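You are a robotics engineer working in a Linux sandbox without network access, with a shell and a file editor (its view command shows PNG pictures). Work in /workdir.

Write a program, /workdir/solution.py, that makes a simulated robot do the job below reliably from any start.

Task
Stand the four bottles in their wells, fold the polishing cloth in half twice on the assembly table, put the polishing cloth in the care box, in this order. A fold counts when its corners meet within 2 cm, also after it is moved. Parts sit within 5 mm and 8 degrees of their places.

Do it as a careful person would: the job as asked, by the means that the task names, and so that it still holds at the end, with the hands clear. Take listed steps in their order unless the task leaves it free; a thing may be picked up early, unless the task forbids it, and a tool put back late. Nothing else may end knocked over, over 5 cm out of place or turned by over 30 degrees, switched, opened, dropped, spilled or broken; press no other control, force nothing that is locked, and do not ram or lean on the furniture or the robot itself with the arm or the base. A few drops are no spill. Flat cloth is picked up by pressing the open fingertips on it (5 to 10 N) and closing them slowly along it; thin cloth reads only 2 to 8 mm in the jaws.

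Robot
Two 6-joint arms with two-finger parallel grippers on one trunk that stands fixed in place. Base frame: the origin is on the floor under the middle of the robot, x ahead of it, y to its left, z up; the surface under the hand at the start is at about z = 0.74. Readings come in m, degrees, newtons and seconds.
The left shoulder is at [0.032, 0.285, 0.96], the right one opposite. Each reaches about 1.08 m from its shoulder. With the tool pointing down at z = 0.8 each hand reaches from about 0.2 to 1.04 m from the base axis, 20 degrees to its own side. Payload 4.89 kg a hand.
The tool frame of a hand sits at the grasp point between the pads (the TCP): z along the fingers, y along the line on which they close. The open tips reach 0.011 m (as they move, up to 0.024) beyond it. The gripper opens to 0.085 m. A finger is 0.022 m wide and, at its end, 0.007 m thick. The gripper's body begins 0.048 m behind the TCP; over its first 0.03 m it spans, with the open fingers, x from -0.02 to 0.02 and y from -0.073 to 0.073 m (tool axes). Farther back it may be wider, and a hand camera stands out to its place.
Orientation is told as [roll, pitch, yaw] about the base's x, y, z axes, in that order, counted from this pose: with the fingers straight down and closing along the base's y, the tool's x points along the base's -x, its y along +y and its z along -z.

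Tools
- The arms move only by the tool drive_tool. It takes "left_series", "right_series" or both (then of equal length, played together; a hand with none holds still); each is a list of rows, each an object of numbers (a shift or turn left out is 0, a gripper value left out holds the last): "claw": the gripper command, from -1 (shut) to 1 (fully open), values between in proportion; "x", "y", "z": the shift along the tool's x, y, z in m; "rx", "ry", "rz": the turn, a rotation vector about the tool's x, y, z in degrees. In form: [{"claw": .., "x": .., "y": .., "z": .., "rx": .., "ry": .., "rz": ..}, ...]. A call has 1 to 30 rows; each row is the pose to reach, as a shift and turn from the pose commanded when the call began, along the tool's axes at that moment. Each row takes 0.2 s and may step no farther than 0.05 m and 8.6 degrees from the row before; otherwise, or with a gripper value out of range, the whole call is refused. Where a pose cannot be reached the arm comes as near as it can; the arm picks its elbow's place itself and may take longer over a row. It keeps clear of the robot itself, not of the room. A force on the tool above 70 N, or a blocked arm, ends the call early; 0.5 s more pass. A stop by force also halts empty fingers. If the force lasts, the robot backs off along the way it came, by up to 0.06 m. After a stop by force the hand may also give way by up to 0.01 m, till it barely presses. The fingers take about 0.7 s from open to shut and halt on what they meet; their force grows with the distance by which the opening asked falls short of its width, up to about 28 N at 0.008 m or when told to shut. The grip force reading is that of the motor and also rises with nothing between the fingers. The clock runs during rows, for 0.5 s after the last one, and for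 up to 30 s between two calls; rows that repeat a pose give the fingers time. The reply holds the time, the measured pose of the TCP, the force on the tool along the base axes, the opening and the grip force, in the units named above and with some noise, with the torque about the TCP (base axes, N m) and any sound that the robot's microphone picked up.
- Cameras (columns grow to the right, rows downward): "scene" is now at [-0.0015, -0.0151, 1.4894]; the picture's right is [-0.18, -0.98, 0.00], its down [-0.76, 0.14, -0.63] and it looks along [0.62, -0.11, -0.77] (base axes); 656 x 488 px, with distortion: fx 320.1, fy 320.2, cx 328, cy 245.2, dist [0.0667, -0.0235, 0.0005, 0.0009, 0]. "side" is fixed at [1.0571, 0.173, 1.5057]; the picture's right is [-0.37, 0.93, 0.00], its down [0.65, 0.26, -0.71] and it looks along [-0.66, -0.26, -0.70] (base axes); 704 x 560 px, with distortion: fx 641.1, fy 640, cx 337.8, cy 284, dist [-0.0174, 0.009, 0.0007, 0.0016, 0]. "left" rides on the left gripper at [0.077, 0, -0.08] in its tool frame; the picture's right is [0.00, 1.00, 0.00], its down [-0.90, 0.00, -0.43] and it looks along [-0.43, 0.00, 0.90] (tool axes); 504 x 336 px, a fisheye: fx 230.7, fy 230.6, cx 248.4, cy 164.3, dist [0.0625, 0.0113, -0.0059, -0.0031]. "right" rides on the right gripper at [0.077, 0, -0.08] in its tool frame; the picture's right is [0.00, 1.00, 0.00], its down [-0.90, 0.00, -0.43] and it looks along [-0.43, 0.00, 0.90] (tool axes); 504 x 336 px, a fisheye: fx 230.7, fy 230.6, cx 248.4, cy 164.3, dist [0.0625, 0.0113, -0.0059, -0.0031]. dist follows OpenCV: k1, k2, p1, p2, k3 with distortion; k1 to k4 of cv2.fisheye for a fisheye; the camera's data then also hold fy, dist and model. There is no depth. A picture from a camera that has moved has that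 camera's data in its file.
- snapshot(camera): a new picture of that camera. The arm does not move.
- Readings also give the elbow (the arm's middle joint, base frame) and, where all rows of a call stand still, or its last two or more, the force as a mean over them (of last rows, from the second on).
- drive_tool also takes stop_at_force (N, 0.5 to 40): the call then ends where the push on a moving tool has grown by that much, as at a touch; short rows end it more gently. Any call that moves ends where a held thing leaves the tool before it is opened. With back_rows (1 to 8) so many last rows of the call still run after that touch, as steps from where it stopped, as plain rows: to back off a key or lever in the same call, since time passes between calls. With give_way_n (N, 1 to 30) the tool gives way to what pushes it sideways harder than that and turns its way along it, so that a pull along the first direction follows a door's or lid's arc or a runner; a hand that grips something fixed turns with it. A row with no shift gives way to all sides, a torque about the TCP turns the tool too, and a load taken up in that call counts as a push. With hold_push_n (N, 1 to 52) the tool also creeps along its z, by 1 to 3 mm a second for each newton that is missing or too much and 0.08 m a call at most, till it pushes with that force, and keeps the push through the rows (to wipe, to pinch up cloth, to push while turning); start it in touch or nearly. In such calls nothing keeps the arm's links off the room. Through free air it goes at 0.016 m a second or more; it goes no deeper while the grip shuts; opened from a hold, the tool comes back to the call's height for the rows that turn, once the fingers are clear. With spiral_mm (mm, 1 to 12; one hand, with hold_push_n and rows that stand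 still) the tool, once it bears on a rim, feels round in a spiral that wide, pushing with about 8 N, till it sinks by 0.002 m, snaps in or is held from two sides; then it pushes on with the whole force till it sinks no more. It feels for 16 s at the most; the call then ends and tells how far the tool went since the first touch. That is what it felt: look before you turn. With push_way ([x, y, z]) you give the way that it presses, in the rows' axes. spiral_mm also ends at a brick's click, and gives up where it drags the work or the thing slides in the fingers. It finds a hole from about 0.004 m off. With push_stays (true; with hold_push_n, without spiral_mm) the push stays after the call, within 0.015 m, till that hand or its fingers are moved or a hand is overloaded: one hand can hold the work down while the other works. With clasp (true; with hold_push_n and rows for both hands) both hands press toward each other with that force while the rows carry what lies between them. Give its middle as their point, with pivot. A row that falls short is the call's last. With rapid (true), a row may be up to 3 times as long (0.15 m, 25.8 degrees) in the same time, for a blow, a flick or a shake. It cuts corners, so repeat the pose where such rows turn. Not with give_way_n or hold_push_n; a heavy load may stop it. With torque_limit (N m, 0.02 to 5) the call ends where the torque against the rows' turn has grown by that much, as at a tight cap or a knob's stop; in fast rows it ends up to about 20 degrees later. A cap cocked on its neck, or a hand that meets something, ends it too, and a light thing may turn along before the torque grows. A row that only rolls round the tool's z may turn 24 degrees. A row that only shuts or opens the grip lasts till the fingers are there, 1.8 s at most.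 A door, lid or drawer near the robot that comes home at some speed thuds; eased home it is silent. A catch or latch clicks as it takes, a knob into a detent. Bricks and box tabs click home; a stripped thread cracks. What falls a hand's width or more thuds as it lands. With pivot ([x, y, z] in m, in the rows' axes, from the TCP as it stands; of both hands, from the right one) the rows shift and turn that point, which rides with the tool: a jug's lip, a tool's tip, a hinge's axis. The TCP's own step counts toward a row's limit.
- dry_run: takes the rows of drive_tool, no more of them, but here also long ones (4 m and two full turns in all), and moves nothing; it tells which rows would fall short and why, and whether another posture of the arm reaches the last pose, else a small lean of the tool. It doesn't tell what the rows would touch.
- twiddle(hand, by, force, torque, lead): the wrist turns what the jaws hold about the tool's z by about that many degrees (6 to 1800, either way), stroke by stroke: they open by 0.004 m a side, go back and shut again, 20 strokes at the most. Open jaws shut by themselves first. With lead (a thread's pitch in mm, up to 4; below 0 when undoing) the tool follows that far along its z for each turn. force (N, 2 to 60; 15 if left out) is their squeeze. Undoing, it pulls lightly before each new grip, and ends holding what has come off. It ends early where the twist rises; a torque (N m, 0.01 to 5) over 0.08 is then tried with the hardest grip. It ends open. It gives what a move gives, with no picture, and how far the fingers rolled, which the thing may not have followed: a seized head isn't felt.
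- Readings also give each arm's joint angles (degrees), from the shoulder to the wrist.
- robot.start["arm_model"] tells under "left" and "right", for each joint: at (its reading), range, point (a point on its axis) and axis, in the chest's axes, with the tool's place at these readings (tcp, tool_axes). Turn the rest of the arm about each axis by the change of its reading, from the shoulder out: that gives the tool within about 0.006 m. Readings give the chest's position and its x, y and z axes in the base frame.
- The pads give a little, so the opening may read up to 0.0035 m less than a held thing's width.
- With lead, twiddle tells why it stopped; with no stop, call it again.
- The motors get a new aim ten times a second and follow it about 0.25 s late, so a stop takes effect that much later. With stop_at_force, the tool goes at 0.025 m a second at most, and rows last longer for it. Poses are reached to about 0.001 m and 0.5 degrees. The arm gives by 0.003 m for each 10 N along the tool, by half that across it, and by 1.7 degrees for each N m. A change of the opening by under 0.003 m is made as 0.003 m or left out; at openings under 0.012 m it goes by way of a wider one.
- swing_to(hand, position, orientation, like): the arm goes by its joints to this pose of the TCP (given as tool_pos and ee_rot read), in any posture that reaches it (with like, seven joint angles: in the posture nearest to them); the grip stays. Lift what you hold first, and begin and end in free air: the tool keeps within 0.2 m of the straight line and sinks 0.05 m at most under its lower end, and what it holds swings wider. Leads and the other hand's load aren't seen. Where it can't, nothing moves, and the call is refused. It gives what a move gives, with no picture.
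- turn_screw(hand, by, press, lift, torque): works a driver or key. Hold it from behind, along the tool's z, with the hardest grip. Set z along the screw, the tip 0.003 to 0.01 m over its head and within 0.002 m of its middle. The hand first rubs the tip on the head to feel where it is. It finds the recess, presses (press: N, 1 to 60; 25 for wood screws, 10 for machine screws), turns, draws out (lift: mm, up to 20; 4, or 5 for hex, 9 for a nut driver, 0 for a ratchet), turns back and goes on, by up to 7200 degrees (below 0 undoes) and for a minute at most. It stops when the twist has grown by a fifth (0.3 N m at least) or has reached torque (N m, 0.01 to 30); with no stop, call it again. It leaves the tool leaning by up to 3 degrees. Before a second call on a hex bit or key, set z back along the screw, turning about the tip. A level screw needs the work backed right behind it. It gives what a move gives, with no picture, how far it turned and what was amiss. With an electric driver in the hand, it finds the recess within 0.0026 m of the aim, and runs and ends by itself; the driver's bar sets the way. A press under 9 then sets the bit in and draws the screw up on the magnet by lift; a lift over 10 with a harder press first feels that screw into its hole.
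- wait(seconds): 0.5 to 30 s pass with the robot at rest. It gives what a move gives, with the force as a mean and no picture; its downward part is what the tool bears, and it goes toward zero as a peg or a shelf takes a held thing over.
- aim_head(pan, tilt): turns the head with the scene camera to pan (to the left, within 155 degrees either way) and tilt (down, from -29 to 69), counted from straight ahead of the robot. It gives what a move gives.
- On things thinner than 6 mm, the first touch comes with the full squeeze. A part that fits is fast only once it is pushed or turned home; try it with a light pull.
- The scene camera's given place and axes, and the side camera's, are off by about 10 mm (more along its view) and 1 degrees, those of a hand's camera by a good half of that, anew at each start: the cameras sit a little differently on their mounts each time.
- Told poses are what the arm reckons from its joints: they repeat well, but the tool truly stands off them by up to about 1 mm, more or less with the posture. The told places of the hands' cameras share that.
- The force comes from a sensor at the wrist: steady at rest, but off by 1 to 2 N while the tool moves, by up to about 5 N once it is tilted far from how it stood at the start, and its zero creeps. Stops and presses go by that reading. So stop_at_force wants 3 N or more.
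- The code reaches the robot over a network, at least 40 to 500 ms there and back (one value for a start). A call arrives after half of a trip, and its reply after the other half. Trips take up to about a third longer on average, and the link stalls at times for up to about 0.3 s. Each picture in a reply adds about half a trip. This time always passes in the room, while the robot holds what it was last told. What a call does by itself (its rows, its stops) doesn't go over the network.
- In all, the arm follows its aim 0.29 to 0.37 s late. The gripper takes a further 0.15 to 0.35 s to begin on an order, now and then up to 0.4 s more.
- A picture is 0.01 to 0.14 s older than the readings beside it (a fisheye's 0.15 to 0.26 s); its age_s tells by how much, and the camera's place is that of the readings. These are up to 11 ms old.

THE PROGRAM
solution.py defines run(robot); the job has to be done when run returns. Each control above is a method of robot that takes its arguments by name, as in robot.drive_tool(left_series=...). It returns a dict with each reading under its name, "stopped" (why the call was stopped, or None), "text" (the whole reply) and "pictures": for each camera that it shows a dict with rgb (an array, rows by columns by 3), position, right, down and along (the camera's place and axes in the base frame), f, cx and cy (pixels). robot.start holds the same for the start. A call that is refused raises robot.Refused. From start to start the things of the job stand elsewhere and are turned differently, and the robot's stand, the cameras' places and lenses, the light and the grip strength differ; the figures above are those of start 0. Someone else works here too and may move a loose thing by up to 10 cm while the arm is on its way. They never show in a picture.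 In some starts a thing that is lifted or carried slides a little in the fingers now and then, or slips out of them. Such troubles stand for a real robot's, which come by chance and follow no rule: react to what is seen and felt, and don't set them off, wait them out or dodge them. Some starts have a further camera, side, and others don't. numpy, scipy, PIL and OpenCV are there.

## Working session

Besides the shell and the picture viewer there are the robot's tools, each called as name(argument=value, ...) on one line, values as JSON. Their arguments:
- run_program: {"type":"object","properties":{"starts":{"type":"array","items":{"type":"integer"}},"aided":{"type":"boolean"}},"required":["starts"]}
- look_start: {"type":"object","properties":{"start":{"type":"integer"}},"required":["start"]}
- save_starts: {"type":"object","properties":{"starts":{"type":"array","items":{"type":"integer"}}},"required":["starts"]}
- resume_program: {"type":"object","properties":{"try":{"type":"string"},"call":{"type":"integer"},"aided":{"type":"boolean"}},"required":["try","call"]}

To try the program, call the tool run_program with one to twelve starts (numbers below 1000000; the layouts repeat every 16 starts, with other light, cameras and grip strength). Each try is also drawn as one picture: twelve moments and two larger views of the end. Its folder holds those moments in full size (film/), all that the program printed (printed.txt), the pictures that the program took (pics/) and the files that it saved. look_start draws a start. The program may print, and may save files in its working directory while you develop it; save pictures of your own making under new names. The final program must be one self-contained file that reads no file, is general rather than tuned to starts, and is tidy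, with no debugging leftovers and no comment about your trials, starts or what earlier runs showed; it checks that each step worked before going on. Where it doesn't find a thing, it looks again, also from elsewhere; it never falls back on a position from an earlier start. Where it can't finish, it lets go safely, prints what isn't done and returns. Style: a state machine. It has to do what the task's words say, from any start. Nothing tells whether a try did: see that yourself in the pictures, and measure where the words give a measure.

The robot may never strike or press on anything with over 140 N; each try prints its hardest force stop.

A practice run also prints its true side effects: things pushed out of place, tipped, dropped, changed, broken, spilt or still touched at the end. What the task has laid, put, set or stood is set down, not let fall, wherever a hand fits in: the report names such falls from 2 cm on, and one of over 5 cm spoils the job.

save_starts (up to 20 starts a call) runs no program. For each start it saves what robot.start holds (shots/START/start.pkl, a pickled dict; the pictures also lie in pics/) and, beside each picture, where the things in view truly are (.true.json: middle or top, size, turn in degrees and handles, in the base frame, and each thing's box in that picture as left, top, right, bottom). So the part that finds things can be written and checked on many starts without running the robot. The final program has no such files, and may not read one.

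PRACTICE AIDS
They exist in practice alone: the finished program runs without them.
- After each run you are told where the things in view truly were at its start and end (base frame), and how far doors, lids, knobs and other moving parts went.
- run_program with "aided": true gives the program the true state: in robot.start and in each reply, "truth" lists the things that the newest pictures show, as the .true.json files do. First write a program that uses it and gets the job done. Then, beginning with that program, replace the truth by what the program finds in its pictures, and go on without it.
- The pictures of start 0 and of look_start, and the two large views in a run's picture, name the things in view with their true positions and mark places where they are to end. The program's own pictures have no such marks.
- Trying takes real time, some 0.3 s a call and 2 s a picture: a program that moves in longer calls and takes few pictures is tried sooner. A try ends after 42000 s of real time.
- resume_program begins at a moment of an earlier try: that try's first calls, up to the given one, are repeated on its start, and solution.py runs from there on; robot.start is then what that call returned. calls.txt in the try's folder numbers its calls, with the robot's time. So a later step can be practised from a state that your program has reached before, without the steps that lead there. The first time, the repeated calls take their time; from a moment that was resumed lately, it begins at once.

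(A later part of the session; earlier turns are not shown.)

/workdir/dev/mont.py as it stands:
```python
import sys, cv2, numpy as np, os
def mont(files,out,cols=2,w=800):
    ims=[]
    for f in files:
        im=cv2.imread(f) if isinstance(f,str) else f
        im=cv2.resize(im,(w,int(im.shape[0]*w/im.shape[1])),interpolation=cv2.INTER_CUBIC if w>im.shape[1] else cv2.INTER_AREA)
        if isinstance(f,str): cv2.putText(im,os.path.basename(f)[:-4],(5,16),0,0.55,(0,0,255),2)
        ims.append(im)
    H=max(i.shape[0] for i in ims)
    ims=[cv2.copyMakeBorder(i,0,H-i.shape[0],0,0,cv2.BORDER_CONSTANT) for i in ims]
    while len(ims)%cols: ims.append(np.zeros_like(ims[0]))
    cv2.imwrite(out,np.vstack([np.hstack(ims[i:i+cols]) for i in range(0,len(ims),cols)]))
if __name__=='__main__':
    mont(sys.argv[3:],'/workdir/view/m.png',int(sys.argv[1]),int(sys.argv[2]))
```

```bash
cd /workdir; cat src/50_box.py src/60_motion.py
```

```text
# ---------------------------------------------------------------- the care box and the room

BOARD_TOP, BOX_FLOOR, BLOCK_TOP, BOX_RIM = TABLE + 0.012, TABLE + 0.016, TABLE + 0.043, TABLE + 0.057
# Each well's place along the block, from the block's middle, and its radius.
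WELLS = {"filler": (-0.0857, 0.0154), "polish": (-0.0358, 0.0184),
         "cleaner": (0.0221, 0.0264), "sealer": (0.0821, 0.0219)}


class Box:
    """The care box. Its origin is the middle of the well block; x runs from the open floor toward the block."""

    def __init__(self, origin, yaw):
        self.origin, self.yaw, self.axes = at(origin, 0.0), yaw, turn(UP, yaw)

    def point(self, x, y, z):
        return self.origin + self.axes @ np.array([x, y, z])

    def local(self, points):
        return (points - self.origin) @ self.axes

    def well(self, kind, z=BOX_FLOOR):
        return self.point(0.0, WELLS[kind.name][0], z)

    @property
    def floor(self):
        return self.point(-0.152, 0.0, BOX_FLOOR)

    def outside(self, points):
        """Level distance from the box's outer walls; below zero inside."""
        q = self.local(points)
        return corner_distance(np.abs(q[..., 0] + 0.116) - 0.155, np.abs(q[..., 1]) - 0.115)

    def off_board(self, points):
        """Level distance from the board that carries the box; below zero over it."""
        q = self.local(points)
        return corner_distance(np.abs(q[..., 0] + 0.116) - 0.16, np.abs(q[..., 1] - 0.055) - 0.18)

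    def distance(self, points):
        q, side, z = self.local(points), self.outside(points), points[..., 2]
        return np.minimum.reduce([
            corner_distance(np.abs(side + 0.0015) - 0.0015, z - BOX_RIM), corner_distance(side, z - BOX_FLOOR),
            corner_distance(np.abs(q[..., 0]) - 0.036, np.abs(q[..., 1]) - 0.112, z - BLOCK_TOP)])

    def holds(self, bottle):
        """Whether the bottle stands in its own well."""
        off = bottle.foot - self.well(bottle.kind)
        return bottle.tilt < 8 and np.hypot(*off[:2]) < 0.006 and abs(off[2]) < 0.009


def find_box(shots, bottles=()):
    """Search the shots for the dark block, and for the cardboard floor on one side of it."""
    grid = Grid((0.65, -0.2), (0.42, 0.6), 0.004)
    slate, seen = level_map(shots, "slate", grid, BLOCK_TOP, bottles)
    card, _ = level_map(shots, "card", grid, BOX_FLOOR, bottles)
    dark = ((2 * slate - 1) * seen).astype(np.float32)
    offsets = Grid((0, 0), 0.14, grid.cell).points(0.0)
    floor = Grid((-0.152, 0), 0.09, 0.01).points(0.0)
    best, box = 0.45, None
    for yaw in range(-90, 90, 3):
        q = offsets @ turn(UP, yaw)
        edge = corner_distance(np.abs(q[..., 0]) - 0.036, np.abs(q[..., 1]) - 0.112)
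        pattern = np.where(edge < 0, 1.0, np.where(edge < 0.016, -1.0, 0.0))
        for y, radius in WELLS.values():
            pattern[np.hypot(q[..., 0], np.abs(q[..., 1]) - abs(y)) < radius] = 0.0
        fit = cv2.filter2D(dark, -1, (pattern / np.abs(pattern).sum()).astype(np.float32),
                           borderType=cv2.BORDER_CONSTANT)
        _, value, _, uv = cv2.minMaxLoc(fit)
        for way in (yaw, wrap(yaw + 180)):
            guess = Box(grid.xy(uv), way)
            total = value + 0.5 * (sample(card, grid.uv(guess.origin + floor @ guess.axes.T)).mean() - 0.7)
            if total > best:
                best, box = total, guess
    return box


def refine_box(shots, guess, kinds, bottles=(), spans=(5.0, 3.0, 2.0)):
    """Fit the rims of these empty wells. Gives the box and the share of the seen rims that it explains."""
    ring = np.array([heading(a) for a in range(0, 360, 8)])
    rims = np.vstack([ring * WELLS[k.name][1] + [0, WELLS[k.name][0], BLOCK_TOP] for k in kinds])
    outs = np.vstack([ring] * len(kinds))
    spread = np.array([0.01, 0.01, 0.002 if len(shots) > 1 else 0.0002, 3.0 if len(kinds) > 1 else 0.1])
    images = [np.where(shot.known * ~silhouette_mask(shot.lens, bottles) > 0,
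                       shot.rgb @ np.float32([-0.6, 0.3, 1.0]), np.float32(np.nan)) for shot in shots]

    def placed(y, points):
        return guess.origin + y[:3] + points @ turn(UP, guess.yaw + y[3]).T

    x, share = np.zeros(4), 0.0
    for span in spans:
        marks, seen = [], 0
        for shot, image in zip(shots, images):
            uv = shot.lens.project(placed(x, rims))
            out = shot.lens.project(placed(x, rims + 1e-4 * outs)) - uv
            out /= np.linalg.norm(out, axis=1)[:, None]
            offset, strength = find_edges(image, uv, out, span)
            seen += np.isfinite(sample(image, uv[:, None] + out[:, None] * [[-span - 1], [span + 1]], np.nan)).all(1).sum()
            good = strength > 0.3
            marks.append((shot.lens, rims[good], (uv + offset[:, None] * out)[good], out[good]))

        def misfit(y):
            return np.concatenate([((lens.project(placed(y, points)) - edge) * out).sum(1)
                                   for lens, points, edge, out in marks if len(points)] + [y / spread])

        fit = least_squares(misfit, x, loss="cauchy", f_scale=0.5, x_scale=spread, max_nfev=30)
        x, share = fit.x, (np.abs(fit.fun[:-4]) < 0.8).sum() / max(seen, 25)
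    return Box(guess.origin + x[:3], guess.yaw + x[3]), share


def disc(radius, cell):
    size = 2 * int(round(radius / cell)) + 1
    return cv2.getStructuringElement(cv2.MORPH_ELLIPSE, (size, size))


def largest_part(mask):
    labels, count = ndimage.label(mask)
    return labels == 1 + np.argmax(np.bincount(labels.ravel())[1:]) if count else mask


class Room:
    """What is known of the table and the things on it."""

    def __init__(self):
        self.grid = Grid((0.7, 0.0), (0.5, 0.85), 0.005)
        self.box, self.board, self.bottles = None, None, {}
        self.table = np.zeros(self.grid.shape, bool)
        self.clutter = np.zeros(self.grid.shape, np.float32)
        self.cloth = np.zeros(self.grid.shape, np.float32)

    def others(self, kind):
        return [bottle for bottle in self.bottles.values() if bottle.kind is not kind]

    def map_table(self, shots):
        """Where the table is, and where things lie on it that are no part of the job."""
        grid, bottles = self.grid, list(self.bottles.values())
        wood, seen = level_map(shots, "wood", grid, TABLE, bottles)
        bare = cv2.morphologyEx((cv2.blur(wood, (3, 3)) > 0.6).astype(np.uint8), cv2.MORPH_OPEN, disc(0.02, grid.cell))
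        bare = largest_part((bare > 0) | (self.box.outside(grid.points(TABLE)) < 0))
        table = np.zeros(grid.shape, np.uint8)
        cv2.fillConvexPoly(table, cv2.convexHull(np.argwhere(bare)[:, ::-1].astype(np.int32)), 1)
        self.table = table > 0
        familiar = sum(level_map(shots, name, grid, TABLE, bottles)[0] for name in ("brown", "green"))
        strange = self.table & seen & (familiar < 0.3) & (self.box.outside(grid.points(TABLE)) > 0.02)
        strange = cv2.morphologyEx(strange.astype(np.uint8), cv2.MORPH_OPEN, disc(0.015, grid.cell))
        self.clutter = self._mound(strange > 0, 0.15, 2.5)

    def map_cloth(self, shots):
        green, seen = level_map(shots, "green", self.grid, TABLE + 0.005, list(self.bottles.values()))
        outline = cv2.morphologyEx(np.where(seen, green > 0.7, self.cloth > 0.015).astype(np.uint8),
                                   cv2.MORPH_OPEN, disc(0.005, self.grid.cell))
        self.cloth = self._mound(largest_part((outline > 0) & self.table), 0.085, 1.3)

    def _mound(self, outline, top, slope):
        inward = ndimage.distance_transform_edt(outline) * self.grid.cell
        return (np.minimum(0.012 + slope * inward, top) * outline).astype(np.float32)

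    def support(self, points):
        """The height at which a place rests things; nan well off the table."""
        near = ndimage.maximum_filter(self.table, 5)
        z = np.where(self.board.off_board(points) < 0, BOARD_TOP, TABLE)
        z = np.where(self.box.outside(points) < 0, BOX_FLOOR, z)
        reachable = np.linalg.norm((points - RIGHT.base)[..., :2], axis=-1) < 1.05
        return np.where((self.at(near, points) > 0.5) & reachable, z, np.nan)

    def can_rest(self, bottle):
        """Whether a bottle could be in this pose: neither afloat nor sunk into something."""
        lowest = bottle.place(bottle.kind.body)[:, 2].min()
        ceiling = BOX_RIM if self.box.outside(bottle.middle) < 0.03 else BOARD_TOP + self.at(self.cloth, bottle.middle)
        return TABLE - 0.012 < lowest < ceiling + 0.012 and self.box.distance(bottle.middle) > -0.002

    def at(self, layer, points):
        return sample(np.asarray(layer, np.float32), self.grid.uv(points))

    def over(self, layer, points):
        """How far the points are above a mound."""
        height = self.at(layer, points)
        return np.where(height > 0.004, 0.7 * (points[..., 2] - TABLE - height), 1.0)

    def distance(self, points, skip=None):
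        """Signed distance from all that is hard, but for the table and the bottle of the kind skip."""
        parts = [corner_distance(self.board.off_board(points), points[..., 2] - BOARD_TOP),
                 self.box.distance(points), self.over(self.clutter, points)]
        return np.minimum.reduce(parts + [bottle.distance(points) for bottle in self.others(skip)])
# ---------------------------------------------------------------- the arms

class Arm:
    """The kinematics of one arm; the left one is the mirror image of the right."""

    UPPER, FORE, OFFSET, LINK, HAND = 0.425, 0.392, 0.127, 0.1, 0.242

    def __init__(self, name):
        self.name = name
        self.flip = np.ones(3) if name == "right" else MIRROR
        self.base = np.array([0.06, -0.42, 0.96]) * self.flip

    def _wrist(self, position, z):
        centre = position - self.HAND * z
        out = (centre - self.base) * self.flip
        swing = bearing(out) - math.degrees(math.asin(min(1.0, self.OFFSET / max(np.hypot(*out[:2]), 1e-6))))
        across = heading(swing + 90) * self.flip
        return centre, across, unit(np.cross(z * self.flip, across * self.flip)) * self.flip

    def roll(self, position, frame):
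        """The angle of the last joint."""
        link = self._wrist(position, frame[:, 2])[2]
        return math.degrees(math.atan2(np.cross(-link, frame[:, 0]) @ frame[:, 2], -link @ frame[:, 0]))

    def rolled(self, position, z, roll):
        """The tool frame along z in which the last joint has this angle."""
        x = turn(z, roll) @ -self._wrist(position, z)[2]
        return np.column_stack([x, np.cross(z, x), z])

    def reaches(self, position, frame, spare=0.012):
        centre, across, link = self._wrist(position, frame[:, 2])
        span = np.linalg.norm(centre - self.LINK * link - self.OFFSET * across - self.base)
        return (0.22 < span < self.UPPER + self.FORE - spare and abs(frame[:, 2] @ across) < 0.93
                and abs(self.roll(position, frame)) < 168 and link[2] < 0.9)

    def links(self, position, frame):
        """Points on the wrist and the end of the forearm."""
        centre, across, link = self._wrist(position, frame[:, 2])
        corner = centre - self.LINK * link
        return np.vstack([centre + WRIST_DRUM @ frame_about(link).T, corner + FOREARM_DRUM @ frame_about(across).T])


LEFT, RIGHT = Arm("left"), Arm("right")
WRIST_DRUM, FOREARM_DRUM = drum(0.046, (-0.15, 0.06), 0.03, 10), drum(0.05, (-0.19, 0.0), 0.03, 10)
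HAND_BODY = np.vstack(palm_parts(0.012) + [
    drum(0.042, (-0.3, -0.1), 0.025, 12), block((-0.062, -0.04), (-0.02, 0.02), (-0.135, -0.088), 0.012),
    CAMERA_AT + block((-0.02, 0.02), (-0.018, 0.018), (-0.035, 0.004), 0.012) @ CAMERA_AXES.T])


@functools.lru_cache(maxsize=None)
def finger_points(width):
    return np.vstack(finger_parts(width, 0.011))


def between(arm, start, goal, step, turn_step):
    """Poses from start to goal, in small steps that keep the last joint within its range."""
    (p0, r0), (p1, r1) = start, goal
    spin = Rotation.from_matrix(r0.T @ r1).as_rotvec()
    roll0, roll1 = arm.roll(p0, r0), arm.roll(p1, r1)
    swing = Rotation.from_matrix(turn_onto(r0[:, 2], r1[:, 2])).as_rotvec()

    def direct(s):
        return p0 + s * (p1 - p0), r0 @ Rotation.from_rotvec(s * spin).as_matrix()

    def by_roll(s):
        p = p0 + s * (p1 - p0)
        return p, arm.rolled(p, Rotation.from_rotvec(s * swing).apply(r0[:, 2]), roll0 + s * (roll1 - roll0))

    way = by_roll if math.degrees(np.linalg.norm(spin)) > 35 or abs(roll1 - roll0) > 120 else direct
    probe = [way(s) for s in np.linspace(0, 1, 9)]
    turned = 8 * max(angle_between_frames(a[1], b[1]) for a, b in zip(probe, probe[1:]))
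    return way, max(1, math.ceil(np.linalg.norm(p1 - p0) / step), math.ceil(turned / turn_step))


class Trouble(Exception):
    """A step did not go as planned."""


class Rig:
    """Moves the robot, and keeps its last readings and the poses that it was told."""

    def __init__(self, robot):
        self.robot, self.reply = robot, robot.start
        self.told = {arm: self.pose(arm) for arm in (LEFT, RIGHT)}
        self.fix, self.tint = {}, {}

    def pose(self, arm):
        return np.array(self.reply[arm.name + "_tool_pos"]), rpy(*self.reply[arm.name + "_ee_rot"])

    def force(self, arm):
        return np.array(self.reply[arm.name + "_force"])

    def width(self, arm):
        return self.reply[arm.name + "_gripper_width"]

    def shifted(self, arm, shift):
        return self.told[arm][0] + shift, self.told[arm][1]

    def rest(self, seconds=0.5):
        self.reply = self.robot.wait(seconds=seconds)

    def play(self, steps, **options):
        """Run, for each arm, a list of (position, frame, opening or None). Gives why it was stopped, or None."""
        for first in range(0, len(next(iter(steps.values()))), 30):
            series = {}
            for arm, poses in steps.items():
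                origin, axes = self.told[arm]
                series[arm.name + "_series"] = rows = []
                for position, frame, opening in poses[first:first + 30]:
                    values = [*(position - origin) @ axes, *Rotation.from_matrix(axes.T @ frame).as_rotvec(degrees=True)]
                    rows.append(dict(zip(("x", "y", "z", "rx", "ry", "rz"), map(float, values))))
                    if opening is not None:
                        rows[-1]["claw"] = float(np.clip(2 * opening / OPEN - 1, -1, 1))
            self.reply = self.robot.drive_tool(**series, **options)
            stopped = self.reply["stopped"]
            for arm, poses in steps.items():
                self.told[arm] = poses[first:first + 30][-1][:2]
                if not stopped and np.linalg.norm(self.pose(arm)[0] - self.told[arm][0]) > 0.012:
                    stopped = f"the {arm.name} hand fell short"
            if stopped:
                self.told.update({arm: self.pose(arm) for arm in steps})
                return stopped
        return None

    def move(self, ways, step=0.045, turn_step=8.0, pause=0, **options):
        """Lead each arm through its waypoints, (position, frame[, opening]), all arms in time with each other."""
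        here, steps = {arm: self.told[arm] for arm in ways}, {arm: [] for arm in ways}
        for goals in zip(*ways.values()):
            legs = [between(arm, here[arm], goal[:2], step, turn_step) for arm, goal in zip(ways, goals)]
            count = max(rows for _, rows in legs)
            for arm, goal, (way, _) in zip(ways, goals, legs):
                steps[arm] += [(*way((i + 1) / count), goal[2] if len(goal) > 2 else None) for i in range(count)]
                here[arm] = goal[:2]
        return self.play({arm: poses + poses[-1:] * pause for arm, poses in steps.items()}, **options)

    def go(self, ways, **options):
        """A move through free air, which nothing should stop."""
        stopped = self.move(ways, **options)
        if stopped:
            raise Trouble(stopped)

    def trim(self, arm):
        """Take out what is left between the told and the measured pose of a hand at rest in free air."""
        goal, self.told[arm] = self.told[arm], self.pose(arm)
        self.go({arm: [goal]}, pause=1)

    def grip(self, openings, lift=0.0):
        """Set these arms' openings, even if something comes loose on the way."""
        goals = {arm: (*self.shifted(arm, lift * UP), opening) for arm, opening in openings.items()}
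        for _ in range(3):
            if not self.play({arm: [goal] for arm, goal in goals.items()}):
                return
            goals = {arm: (*self.told[arm], opening) for arm, opening in openings.items()}

    def picture(self, arm):
        return self.robot.snapshot(camera=arm.name)["pictures"][arm.name]

    def shot(self, arm, picture=None):
        return Shot(picture or self.picture(arm), self.fix[arm], self.tint[arm], self.width(arm))
```

```bash
cd /workdir; cat src/70_plan.py src/80_job.py src/99_run.py
```

```text
# ---------------------------------------------------------------- planning around things

def to_tool(bottle, pose):
    return bottle.moved(pose[1].T, -pose[1].T @ pose[0])


def from_tool(held, pose):
    return held.moved(pose[1], pose[0])


def pose_for(held, frame, foot):
    """The tool pose, in this frame, that puts a held bottle's foot at that place."""
    return foot - frame @ held.foot, frame


def clearance(room, arm, pose, width, skip=None, load=None, cloth=True):
    """The least room that the hand, the wrist and a held bottle have in this pose."""
    position, frame = pose
    fingers = position + finger_points(round(width, 3)) @ frame.T
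    body = np.vstack([position + HAND_BODY @ frame.T, arm.links(position, frame)])
    gaps = [room.distance(fingers, skip).min(), room.distance(body, skip).min() - 0.002,
            fingers[:, 2].min() - TABLE + 0.006, body[:, 2].min() - TABLE - 0.004]
    if cloth:
        gaps += [room.over(room.cloth, fingers).min(), room.over(room.cloth, body).min() + 0.012]
    if load is not None:
        points = from_tool(load, pose).place(np.vstack([load.kind.body[::3], load.kind.cap[::3]]))
        gaps += [room.distance(points, skip).min(), room.over(room.cloth, points).min(), points[:, 2].min() - TABLE]
    return min(gaps)


def route(room, arm, start, goal, width, load=None, gap=0.018):
    """The lowest waypoints (up, across, down) that keep clear of things; None if there are none."""
    skip = None if load is None else load.kind
    low = min(start[0][2], goal[0][2])
    for height in np.arange(low, max(1.1, low + 0.01), 0.02):
        a, b = [(at(p, max(p[2], height)), frame) for p, frame in (start, goal)]
        way, rows = between(arm, a, b, 0.025, 12.0)
        poses = [way(s) for s in np.linspace(0, 1, rows + 1)]
        if all(arm.reaches(*pose, spare=0.003) for pose in poses[1:]) and \
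                all(clearance(room, arm, pose, width, skip, load) > gap for pose in poses[::-1]):
            return [pose for pose, end in ((a, start), (b, goal)) if pose[0][2] > end[0][2] + 1e-6] + [goal]
    return None


class Grasp:
    """A way to take a bottle; slant is the angle between the fingers' direction and the bottle's axis."""

    def __init__(self, bottle, pose, width, slant, merit):
        self.pose, self.width, self.slant, self.merit = pose, width, slant, merit
        self.held = to_tool(bottle, pose)
        self.rise = bottle.kind.height - bottle.kind.radius if bottle.tilt > 45 else 0.0


def grasp_pose(room, bottle, frame, height):
    """The tool pose in this frame whose fingers cross the axis at that height, tips clear of what is under them."""
    position = bottle.along(height)
    tips = finger_points(round(2 * bottle.kind.radius, 3)) @ frame.T
    floor = bottle.place(bottle.kind.body)[:, 2].min()
    floor = max(TABLE, floor - 0.012) if floor < TABLE + 0.007 else floor
    short = max(0.0, floor + 0.0035 - (position[2] + tips[:, 2].min()))
    return position - frame[:, 2] * short / max(-frame[2, 2], 0.3), frame


def grasps(room, bottle):
    """The ways to take this bottle that are in reach and clear of things, the best first."""
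    kind, found = bottle.kind, []
    top_hold = max(kind.height - 0.038, 0.058)
    if bottle.tilt < 45:
        sides = [unit(np.cross(bottle.axis, heading(a))) for a in range(0, 360, 15)]
        options = [(0, top_hold, 0.03), (25, top_hold, 0.0), (40, top_hold - 0.005, -0.01)]
    else:
        sides = [sign * unit(np.cross(bottle.axis, UP)) for sign in (1, -1)]
        options = [(slant, share * kind.height, worth - 0.01 * abs(share - 0.5))
                   for slant, worth in ((50, 0.03), (45, 0.029), (57, 0.028), (65, 0.024), (90, 0.0), (110, -0.01),
                                        (130, -0.02))
                   for share in (0.3, 0.4, 0.5, 0.6) if slant >= 90 or share > 0.35]
    for slant, height, worth in options:
        if bottle.tilt < 45 and slant and any(g.merit > 0.033 for g in found):
            break
        for side in sides:
            toward = np.cross(side, bottle.axis)
            toward *= -1 if bottle.tilt >= 45 and toward[2] > 0 else 1
            z = toward * math.sin(math.radians(slant)) - bottle.axis * math.cos(math.radians(slant))
            pose = grasp_pose(room, bottle, np.column_stack([np.cross(side, z), side, z]), height)
            if not (RIGHT.reaches(*pose) and RIGHT.reaches(pose[0] + 0.07 * UP, pose[1], spare=0.004)):
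                continue
            body = pose[0] + HAND_BODY @ pose[1].T
            if bottle.distance(body).min() < 0.004:
                continue
            for gap in (0.011, 0.006):
                width = min(OPEN, 2 * kind.radius + 2 * gap)
                room_left = min(clearance(room, RIGHT, (pose[0] + lift * UP, pose[1]), width, kind) for lift in (0, 0.03))
                if room_left > 0.002:
                    merit = worth + min(room_left, gap) - 2e-5 * abs(abs(RIGHT.roll(*pose)) - 60)
                    found.append(Grasp(bottle, pose, width, slant, merit))
    return sorted(found, key=lambda g: -g.merit)


def frames_for(held, frame, axis, step):
    """Tool frames that lay the held bottle along the axis, turned about the upright in steps."""
    swung = turn_onto(frame @ held.axis, axis) @ frame
    return [turn(UP, a) @ swung for a in np.arange(0, 360, step)]


def free_spots(room, kind, near, reach):
    """Places on the table or the board with this much room around them, the nearest first."""
    points = room.grid.points(TABLE)[::5, ::5]
    inland = ndimage.distance_transform_edt(room.table & (room.cloth == 0) & (room.clutter == 0))[::5, ::5]
    board = room.board.off_board(points)
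    points[..., 2] = np.where(board < 0, BOARD_TOP, TABLE)
    good = (inland * room.grid.cell > reach + 0.02) & (room.box.outside(points) > reach + 0.025)
    good &= (board > reach + 0.008) | (board < -reach - 0.008)
    span = np.linalg.norm((points - RIGHT.base)[..., :2], axis=-1)
    good &= (span > 0.4) & (span < 0.83)
    for other in room.others(kind):
        good &= other.distance(points + 0.015 * UP) > reach + 0.035
    spots = points[good]
    return spots[np.argsort(np.linalg.norm(spots - at(near, TABLE), axis=1))]


def upright_place(room, held, pose):
    """A tool pose that stands the held bottle on a free spot; None if there is none."""
    kind, best = held.kind, (-np.inf, None)
    frames = frames_for(held, pose[1], UP, 20)
    for count, spot in enumerate(free_spots(room, kind, pose[0], kind.radius)[:150]):
        if best[1] is not None and count >= 20:
            break
        for frame in frames:
            goal = pose_for(held, frame, spot)
            cost = 0.04 * np.linalg.norm(goal[0] - pose[0]) + 1e-4 * abs(RIGHT.roll(*goal) - RIGHT.roll(*pose))
            if 0.025 - cost > best[0] and RIGHT.reaches(*goal, spare=0.03) and \
                    RIGHT.reaches(goal[0] + 0.1 * UP - 0.05 * frame[:, 2], frame):
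                room_left = clearance(room, RIGHT, goal, OPEN, kind)
                if room_left > 0.008 and min(room_left, 0.025) - cost > best[0]:
                    best = min(room_left, 0.025) - cost, goal
    return best[1]


def lying_place(room, held, pose):
    """A tool pose that lays the held bottle down where it can be taken at a slant and stood up."""
    kind = held.kind
    frames = frames_for(held, pose[1], unit(pose[1] @ held.axis * [1, 1, 0]), 30)
    frames.sort(key=lambda frame: angle_between_frames(frame, pose[1]))
    for spot in free_spots(room, kind, pose[0], kind.height / 2)[:60:2]:
        for frame in frames:
            axis = frame @ held.axis
            laid = Bottle(kind, spot + kind.radius * UP - axis * kind.height / 2, axis)
            goal = pose_for(held, frame, laid.foot)
            if RIGHT.reaches(*goal, spare=0.03) and clearance(room, RIGHT, goal, 2 * kind.radius + 0.02, kind) > 0.004:
                again = next(iter(grasps(room, laid)), None)
                if again and again.slant < 60 and again.merit > 0.033 and upright_place(room, again.held, again.pose):
                    return goal
    return None


def well_frame(room, held, pose):
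    """The tool frame in which the held bottle goes into its well with the most room for the hand."""
    best, width = (0.001, None), 2 * held.kind.radius + 0.01
    for frame in frames_for(held, pose[1], UP, 10):
        goal = pose_for(held, frame, room.box.well(held.kind))
        if RIGHT.reaches(*goal) and RIGHT.reaches(goal[0] + 0.14 * UP, frame):
            merit = min(clearance(room, RIGHT, goal, width, held.kind), 0.012)
            merit += 0.002 * abs(frame[:, 1] @ room.box.axes[:, 0]) - 5e-6 * abs(RIGHT.roll(*goal) - RIGHT.roll(*pose))
            if merit > best[0]:
                best = merit, frame
    return best[1]
# ---------------------------------------------------------------- the job

PARK = {LEFT: (np.array([0.42, 0.5, 1.05]), rpy()), RIGHT: (np.array([0.45, -0.4, 1.05]), rpy())}
FIRST_LOOKS = [{LEFT: (np.array([x, 0.2, 1.08]), rpy(0, pitch, 0)), RIGHT: (np.array([x, -0.25, 1.08]), rpy(0, pitch, 0))}
               for x, pitch in ((0.6, 20), (0.5, 10), (0.68, 30))]


class Handling:
    """What the states share: the robot, what is known of the room, and ways to look and to get about."""

    def __init__(self, robot):
        self.rig, self.room = Rig(robot), Room()
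        self.kind = self.grasp = self.held = None

    def travel(self, arm, goal, opening=None, pause=0):
        """Take the hand, and a bottle that it holds, over what is in the way to the goal."""
        rig = self.rig
        load = self.held if arm is RIGHT else None
        width = max(rig.width(arm), opening or 0.0)
        way = route(self.room, arm, rig.told[arm], goal, width, load)
        if way is None:
            middle = at(arm.base + 0.62 * unit((goal[0] - arm.base) * [1, 1, 0]), 1.02)
            middle = middle, arm.rolled(middle, -UP, arm.roll(*goal))
            first = route(self.room, arm, rig.told[arm], middle, width, load, gap=0.004)
            second = route(self.room, arm, middle, goal, width, load, gap=0.004)
            if first is None or second is None:
                raise Trouble(f"no free way for the {arm.name} hand")
            way = first + second
        rig.go({arm: [(*pose, None) for pose in way[:-1]] + [(*goal, opening)]}, pause=pause)

    def look(self, arm, spot, height, pitch=22.0):
        """A shot from about this height over the spot, or from as near to there as the arm reaches."""
        frame = rpy(0, pitch, 0)
        position = at(spot, height) - frame @ CAMERA_AT
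        while not arm.reaches(position, frame, spare=0.02):
            out = unit((position - arm.base) * [1, 1, 0])
            position = position + 0.02 * out * (1 if np.linalg.norm((position - arm.base)[:2]) < 0.4 else -1)
        self.travel(arm, (position, frame), OPEN, pause=2)
        return self.rig.shot(arm)

    def find_bottles(self, shots, kinds):
        """Update these bottles from the shots; one that isn't seen is forgotten."""
        room = self.room
        for kind in kinds:
            room.bottles.pop(kind.name, None)
        for kind in kinds:
            bottle = find_bottle(shots, kind, room)
            if bottle is not None:
                room.bottles[kind.name] = bottle

    def placed(self, kind):
        return kind.name in self.room.bottles and self.room.box.holds(self.room.bottles[kind.name])

    def check_hold(self):
        """Measure how the bottle sits in the fingers."""
        rig, held = self.rig, self.held
        if abs(rig.width(RIGHT) - 2 * held.kind.radius + 0.001) > 0.0045:
            raise Trouble(f"the {held.kind.name} bottle is not held by its body")
        evidence = [Evidence(rig.shot(RIGHT, in_tool_frame(rig.picture(RIGHT))), held.kind)]
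        shifts, turns = np.eye(3)[[0, 2]], np.eye(3)[[1]]
        guess = Bottle(held.kind, held.foot * [1, 0, 1], held.axis * [1, 0, 1])
        found = sharpen_bottle(evidence, fit_bottle(evidence, guess, shifts, turns, 0.1), shifts, turns)
        if found.match < 0.4:
            raise Trouble(f"the {held.kind.name} bottle is not seen in the fingers")
        self.held = found

    def let_go(self, opening, retreat):
        """Open the right hand, and leave the bottle where it now is."""
        rig = self.rig
        self.room.bottles[self.kind.name] = from_tool(self.held, rig.pose(RIGHT))
        rig.grip({RIGHT: opening})
        self.held = None
        rig.go({RIGHT: [rig.shifted(RIGHT, shift) for shift in retreat]})


class BottleStates(Handling):

    def calibrate(self):
        """Learn each hand camera's mount error and colour cast, and find the care box."""
        rig, room = self.rig, self.room
        for looks in FIRST_LOOKS:
            rig.go({arm: [(at(rig.told[arm][0], max(1.05, rig.told[arm][0][2])), rig.told[arm][1], OPEN), (*pose, OPEN)]
                    for arm, pose in looks.items()}, pause=2)
            pictures = {arm: rig.picture(arm) for arm in looks}
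            for arm, picture in pictures.items():
                if rig.fix.get(arm) is None:
                    rig.fix[arm], rig.tint[arm] = calibrate_mount(picture), wood_tint(picture)
            if all(fix is not None for fix in rig.fix.values()):
                self.overview = [rig.shot(arm, pictures[arm]) for arm in (RIGHT, LEFT)]
                room.box = room.board = find_box(self.overview)
                if room.box is not None:
                    room.map_table(self.overview)
                    rig.go({LEFT: [PARK[LEFT]]})
                    return self.survey
        raise Trouble("the care box or the robot's own fingers are not seen")

    def survey(self):
        """Look over the table from several places and find the box, the bottles and the cloth."""
        room = self.room
        side = room.box.point(-0.116, 0.22, 0.0)
        shots = [self.look(RIGHT, side + shift, 1.1) for shift in ([-0.06, 0.04, 0], [0.2, 0.02, 0], [0.1, -0.17, 0])]
        self.locate_box(shots)
        room.map_cloth(shots)
        self.find_bottles(shots, KINDS)
        for shift in ([0.0, 0.3, 0], [0.3, 0.15, 0], [0.0, -0.35, 0], [-0.15, 0.0, 0]):
            missing = [kind for kind in KINDS if kind.name not in room.bottles]
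            if missing:
                shots += [self.look(RIGHT, side + shift + offset, 1.08) for offset in ([0, 0, 0], [0.08, -0.08, 0])]
                self.find_bottles(shots[-3:], missing)
        room.map_table(shots + self.overview[1:])
        room.map_cloth(shots)
        return self.choose_bottle

    def locate_box(self, shots):
        room = self.room
        empty = [kind for kind in KINDS if not self.placed(kind)]
        bottles = [room.bottles[kind.name] for kind in KINDS if kind not in empty]
        box, share = refine_box(shots, room.box, empty, bottles) if empty else (room.box, 0.0)
        if share < 0.6:
            box = find_box(shots, bottles)
            if box is None:
                raise Trouble("the care box is not seen")
            if empty:
                box = refine_box(shots, box, empty, bottles)[0]
            elif np.linalg.norm(box.origin - room.box.origin) < 0.012:
                box = room.box
        if not any(room.bottles):
            room.board = box
        room.box = box

    def choose_bottle(self):
        """Pick the bottle that is easiest to take next, standing ones first."""
        room = self.room
        left = [kind for kind in KINDS if not self.placed(kind)]
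        if not left:
            return self.bottles_done
        choices = []
        for kind in left:
            if kind.name in room.bottles:
                bottle = room.bottles[kind.name]
                for grasp in grasps(room, bottle)[:6]:
                    if grasp.slant == 0 or grasp.slant >= 90 or upright_place(room, grasp.held, grasp.pose):
                        choices.append((grasp.merit + 0.02 * (grasp.slant == 0) + 0.05 * kind.height, kind, grasp))
                        break
        if not choices:
            raise Trouble("no bottle that is left is seen within reach")
        _, self.kind, self.grasp = max(choices, key=lambda choice: choice[0])
        return self.take_bottle

    def take_bottle(self):
        """Look at the bottle from right over it, then grip and lift it."""
        rig, room, kind, grasp = self.rig, self.room, self.kind, self.grasp
        bottle = room.bottles[kind.name]
        top = bottle.place(np.vstack([kind.body, kind.cap]))[:, 2].max()
        hover = at(grasp.pose[0], top + 0.05), grasp.pose[1]
        self.travel(RIGHT, hover, grasp.width, pause=3)
        shot = rig.shot(RIGHT)
        seen = settle_bottle([Evidence(shot, kind, room.others(kind))], bottle) if not 8 < bottle.tilt < 82 \
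            else rate_bottle([Evidence(shot, kind, room.others(kind))], bottle)
        if seen.match < 0.5 or np.linalg.norm(seen.middle - bottle.middle) > 0.012 or self.others_moved(shot):
            return self.survey
        room.bottles[kind.name] = seen
        frame = turn_onto(bottle.axis, seen.axis) @ grasp.pose[1]
        position = pose_for(grasp.held, frame, seen.foot)[0]
        rig.go({RIGHT: [(at(position, top + 0.035), frame)]})
        if rig.move({RIGHT: [(position, frame)]}, step=0.02, stop_at_force=5):
            raise Trouble(f"the hand met something at the {kind.name} bottle")
        rig.grip({RIGHT: 0.0})
        self.held = grasp.held
        rig.go({RIGHT: [rig.shifted(RIGHT, 0.035 * UP)]}, step=0.02, pause=1)
        self.check_hold()
        return self.insert_bottle if grasp.slant == 0 else self.set_bottle_down

    def others_moved(self, shot):
        """Whether a loose bottle that should show clearly in the shot is no longer there."""
        for other in self.room.others(self.kind):
            if not self.placed(other.kind) and np.linalg.norm(other.middle - shot.lens.place) < 0.3:
                evidence = Evidence(shot, other.kind, self.room.others(other.kind))
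                shows = sample(evidence.known, shot.lens.project(other.place(other.kind.body))).mean()
                if shows > 0.8 and fit_bottle([evidence], other, np.eye(3)[:2], []).match < 0.2:
                    return True
        return False

    def set_bottle_down(self):
        """Stand the held bottle on a free spot or, failing that, lay it where it can be taken better."""
        rig, room = self.rig, self.room
        goal = upright_place(room, self.held, rig.told[RIGHT]) if self.grasp.slant < 90 else None
        upright = goal is not None
        goal = goal or lying_place(room, self.held, rig.told[RIGHT])
        if goal is None:
            raise Trouble(f"no free place for the {self.kind.name} bottle")
        aim = from_tool(self.held, goal)
        self.travel(RIGHT, (goal[0] + 0.025 * UP, goal[1]), pause=1)
        self.check_hold()
        frame = turn_onto(goal[1] @ self.held.axis, aim.axis) @ goal[1]
        position = pose_for(self.held, frame, aim.foot)[0]
        rig.go({RIGHT: [(position + 0.012 * UP, frame)]}, step=0.02)
        rig.move({RIGHT: [(position - 0.006 * UP, frame)]}, step=0.004, stop_at_force=3)
        back = -0.05 * frame[:, 2]
        self.let_go(OPEN if upright else self.grasp.width, [back, back + 0.05 * UP])
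        self.room.bottles[self.kind.name] = aim
        return self.choose_bottle

    def insert_bottle(self):
        """Carry the held bottle over its well, look at both, and lower it in."""
        rig, room, kind = self.rig, self.room, self.kind
        frame = well_frame(room, self.held, rig.told[RIGHT])
        if frame is None:
            raise Trouble(f"no room for the hand at the {kind.name} well")
        peek = room.box.well(kind, BLOCK_TOP + 0.075) - 0.03 * frame[:, 0]
        while clearance(room, RIGHT, pose_for(self.held, frame, peek), rig.width(RIGHT), kind, self.held) < 0.012:
            peek = peek + 0.01 * UP
        self.travel(RIGHT, pose_for(self.held, frame, peek), pause=2)
        self.check_hold()
        shot = rig.shot(RIGHT)
        in_view = room.others(kind) + [from_tool(self.held, rig.pose(RIGHT))]
        empty = [k for k in KINDS if not self.placed(k)]
        box, share = refine_box([shot], room.box, empty, in_view)
        if share < 0.55:
            box = find_box([shot], in_view)
            if box is not None:
                box, share = refine_box([shot], box, empty, in_view)
            if share < 0.55:
                raise Trouble(f"the {kind.name} well is not seen")
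        shift = box.well(kind) - room.box.well(kind)
        for other in room.others(kind):
            if self.placed(other.kind):
                room.bottles[other.kind.name] = Bottle(other.kind, box.well(other.kind), UP)
        room.box = box
        if np.linalg.norm(shift) > 0.008:
            return self.insert_bottle
        well = refine_box([shot], box, [kind], in_view, spans=(1.5,))[0].well(kind)
        frame = turn_onto(frame @ self.held.axis, UP) @ frame
        rig.go({RIGHT: [pose_for(self.held, frame, at(well, z)) for z in (peek[2], BLOCK_TOP + 0.009)]}, pause=2)
        rig.trim(RIGHT)
        self.lower_into_well(well)
        top = BOX_FLOOR + kind.height
        self.let_go(2 * kind.radius + 0.009, [(max(top, BOX_FLOOR + 0.124) + 0.045 - rig.told[RIGHT][0][2]) * UP])
        return self.check_well

    def lower_into_well(self, well):
        """Go down till the bottle stands on the box's floor, feeling for the well where it meets the rim."""
        rig = self.rig
        idle = rig.force(RIGHT)
        for _ in range(6):
            foot = from_tool(self.held, rig.pose(RIGHT)).foot
            rig.move({RIGHT: [rig.shifted(RIGHT, (BOX_FLOOR - 0.004 - foot[2]) * UP)]}, step=0.005, stop_at_force=5)
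            foot = from_tool(self.held, rig.pose(RIGHT)).foot
            if foot[2] < BOX_FLOOR + 0.003:
                return
            rig.rest()
            push = rig.force(RIGHT) - idle
            if foot[2] > BLOCK_TOP - 0.004:
                rig.play({RIGHT: [(*rig.told[RIGHT], None)] * 2}, hold_push_n=9, spiral_mm=5)
                rig.told[RIGHT] = rig.pose(RIGHT)
            else:
                rig.move({RIGHT: [rig.shifted(RIGHT, np.clip(push * [1, 1, 0] * 0.00015, -0.0015, 0.0015))]})
        raise Trouble(f"the {self.kind.name} bottle does not go into its well")

    def check_well(self):
        """See from above that the bottle stands at the bottom of its well."""
        room, kind = self.room, self.kind
        self.rig.rest()
        evidence = [Evidence(self.rig.shot(RIGHT), kind, room.others(kind))]
        seen = fit_bottle(evidence, Bottle(kind, room.box.well(kind), UP), [UP], [])
        room.bottles[kind.name] = sharpen_bottle(evidence, seen, [UP], [])
        return self.choose_bottle if seen.match > 0.4 and self.placed(kind) else self.survey
class Job(BottleStates):
    def bottles_done(self):
        return None

    def recover(self):
        rig = self.rig
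        if self.held is not None and rig.width(RIGHT) > 0.02:
            rig.move({RIGHT: [rig.shifted(RIGHT, 0.03 * UP)]})
            return self.set_bottle_down
        self.held = None
        rig.move({RIGHT: [(at(rig.told[RIGHT][0], max(0.95, rig.told[RIGHT][0][2])), rig.told[RIGHT][1])]})
        return self.survey


def run(robot):
    job = Job(robot)
    state, troubles = job.calibrate, 0
    for _ in range(60):
        try:
            state = state()
        except Trouble as trouble:
            print("trouble:", trouble)
            troubles += 1
            state = job.recover if troubles < 4 else None
        if state is None:
            break
```

```bash
cd /workdir; cat dev/hooks.py dev/data.py
```

```text
# ======== dev hooks
import pickle, time, traceback
np.set_printoptions(precision=4, suppress=True, linewidth=200)
_N = [0]
def _truth(rig, name):
    for t in rig.reply.get('truth', []) or []:
        if t['name'].startswith(name): return t
_pic = Rig.picture
def _picture(self, arm):
    r = self.robot.snapshot(camera=arm.name); p = r['pictures'][arm.name]; _N[0] += 1
    pickle.dump((p, r.get('truth'), {k: v for k, v in self.reply.items() if k not in ('pictures', 'arm_model')}, {a.name: f for a, f in self.fix.items()}, {a.name: f for a, f in self.tint.items()}), open('p%03d_%s.pkl' % (_N[0], arm.name), 'wb'))
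    return p
Rig.picture = _picture
_play = Rig.play
def _dplay(self, steps, **o):
    s = _play(self, steps, **o)
    if s or o:
        for a in steps: print('     play', a.name, o, self.pose(a)[0], 'F', self.force(a), 'w %.4f' % self.width(a), (s or '')[:60], self.reply['text'][-300:] if 'spiral_mm' in o else '')
    return s
Rig.play = _dplay
def _wrap(cls, name):
    f = getattr(cls, name); t0 = time.time()
    @functools.wraps(f)
    def g(self, *a, **k):
        print('[%5.0f real, t %5.1f, pic %d] %s %s' % (time.time() - t0, self.rig.reply['time_s'], _N[0], name, self.kind.name if self.kind else ''), flush=True)
        r = f(self, *a, **k)
        if name == 'survey':
            print('   box', self.room.box.origin, self.room.box.yaw, *['\n   %s %s t%.0f m%.2f' % (n, b.middle, b.tilt, b.match) for n, b in self.room.bottles.items()])
        if name == 'choose_bottle' and self.grasp: print('   ', self.kind.name, 'slant', self.grasp.slant, 'merit %.3f w %.3f' % (self.grasp.merit, self.grasp.width), self.grasp.pose[0], to_rpy(self.grasp.pose[1]).round())
        if name == 'check_hold':
            t = _truth(self.rig, self.kind.name + ' bottle'); b = from_tool(self.held, self.rig.pose(RIGHT))
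            print('    held', self.held.foot, self.held.axis, 'm%.2f' % self.held.match, 'planned', self.grasp.held.foot, 'w %.4f' % self.rig.width(RIGHT), ((b.middle - t['centre']) * 1000, t['tilt'], round(b.tilt, 1)) if t else '')
        if name == 'check_well': b = self.room.bottles[self.kind.name]; print('    ', b.foot, 'm%.2f' % b.match)
        return r
    setattr(cls, name, g)
for _n in [n for c in Job.__mro__ if c not in (object, Handling) for n, v in vars(c).items() if callable(v) and not n.startswith('_') and v.__code__.co_argcount == 1] + ['check_hold']:
    _wrap(Job, _n)
import pickle,glob,sys,os,numpy as np,cv2
sys.path.insert(0,'/workdir/dev')
from mont import mont
np.set_printoptions(precision=4,suppress=True,linewidth=220)
def lib():
    ns={}
    src=''.join(open(f).read()+'\n\n' for f in sorted(glob.glob('/workdir/src/*.py')))
    open('/tmp/sol_lib.py','w').write(src)
    sys.path.insert(0,'/tmp'); sys.dont_write_bytecode=True
    import sol_lib; return sol_lib
STARTS=[17,20,21,22,23,26,27,28,29,30,31]
def load(s,n): return pickle.load(open(f'/workdir/runs/013_start{s}/{n}.pkl','rb'))
def tr(t,name,key='centre'):
    for x in t:
        if x['name'].startswith(name) and key in x: return x
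def show(ims,cols=2,w=800): mont(ims,'/workdir/view/m.png',cols,w)
def fixes(S):
    f='/tmp/fixes.pkl'
    if not os.path.exists(f): pickle.dump({(s,h):S.calibrate_mount(load(s,'a_'+h)[0]) for s in STARTS+[19] for h in('left','right')},open(f,'wb'))
    return pickle.load(open(f,'rb'))
def shot(S,F,s,n,cache={}):
    h=n.split('_')[1]; p,t,l=load(s,n)
    if (s,h) not in cache: cache[s,h]=S.wood_tint(load(s,'a_'+h)[0])
    return S.Shot(p,F[s,h],cache[s,h],l[h+'_gripper_width'])
def alltruth(s):
    T={}
    for n in('a_scene','a_left','a_right'):
        for x in load(s,n)[1]: T[x['name']+('_top' if 'top' in x else '')]=x
    return T
def rload(run,n):
    f=glob.glob(f'/workdir/runs/{run}/p{n:03d}_*.pkl')[0]; return (f.split('_')[-1][:-4],)+pickle.load(open(f,'rb'))
def rshot(S,run,n,tool=False):
    h,p,t,l,F,T=rload(run,n); return S.Shot(S.in_tool_frame(p) if tool else p,F[h],T[h],l[h+'_gripper_width']),t,l
def overlay(S,sh,bottles=(),k=3,mask=True):
    im=sh.rgb.astype(np.uint8)[...,::-1].copy()
    if mask: im[sh.known<0.5,0]=np.minimum(im[sh.known<0.5,0].astype(int)+50,255)
    im=cv2.resize(im,None,fx=k,fy=k,interpolation=cv2.INTER_CUBIC)
    for b in bottles:
        P,N=S.contour(b,sh.lens.place)
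        for u in (sh.lens.project(b.foot+P)+0.5)*k-0.5: cv2.circle(im,tuple(int(round(v)) for v in u),2,(0,0,255),-1)
    return im
```

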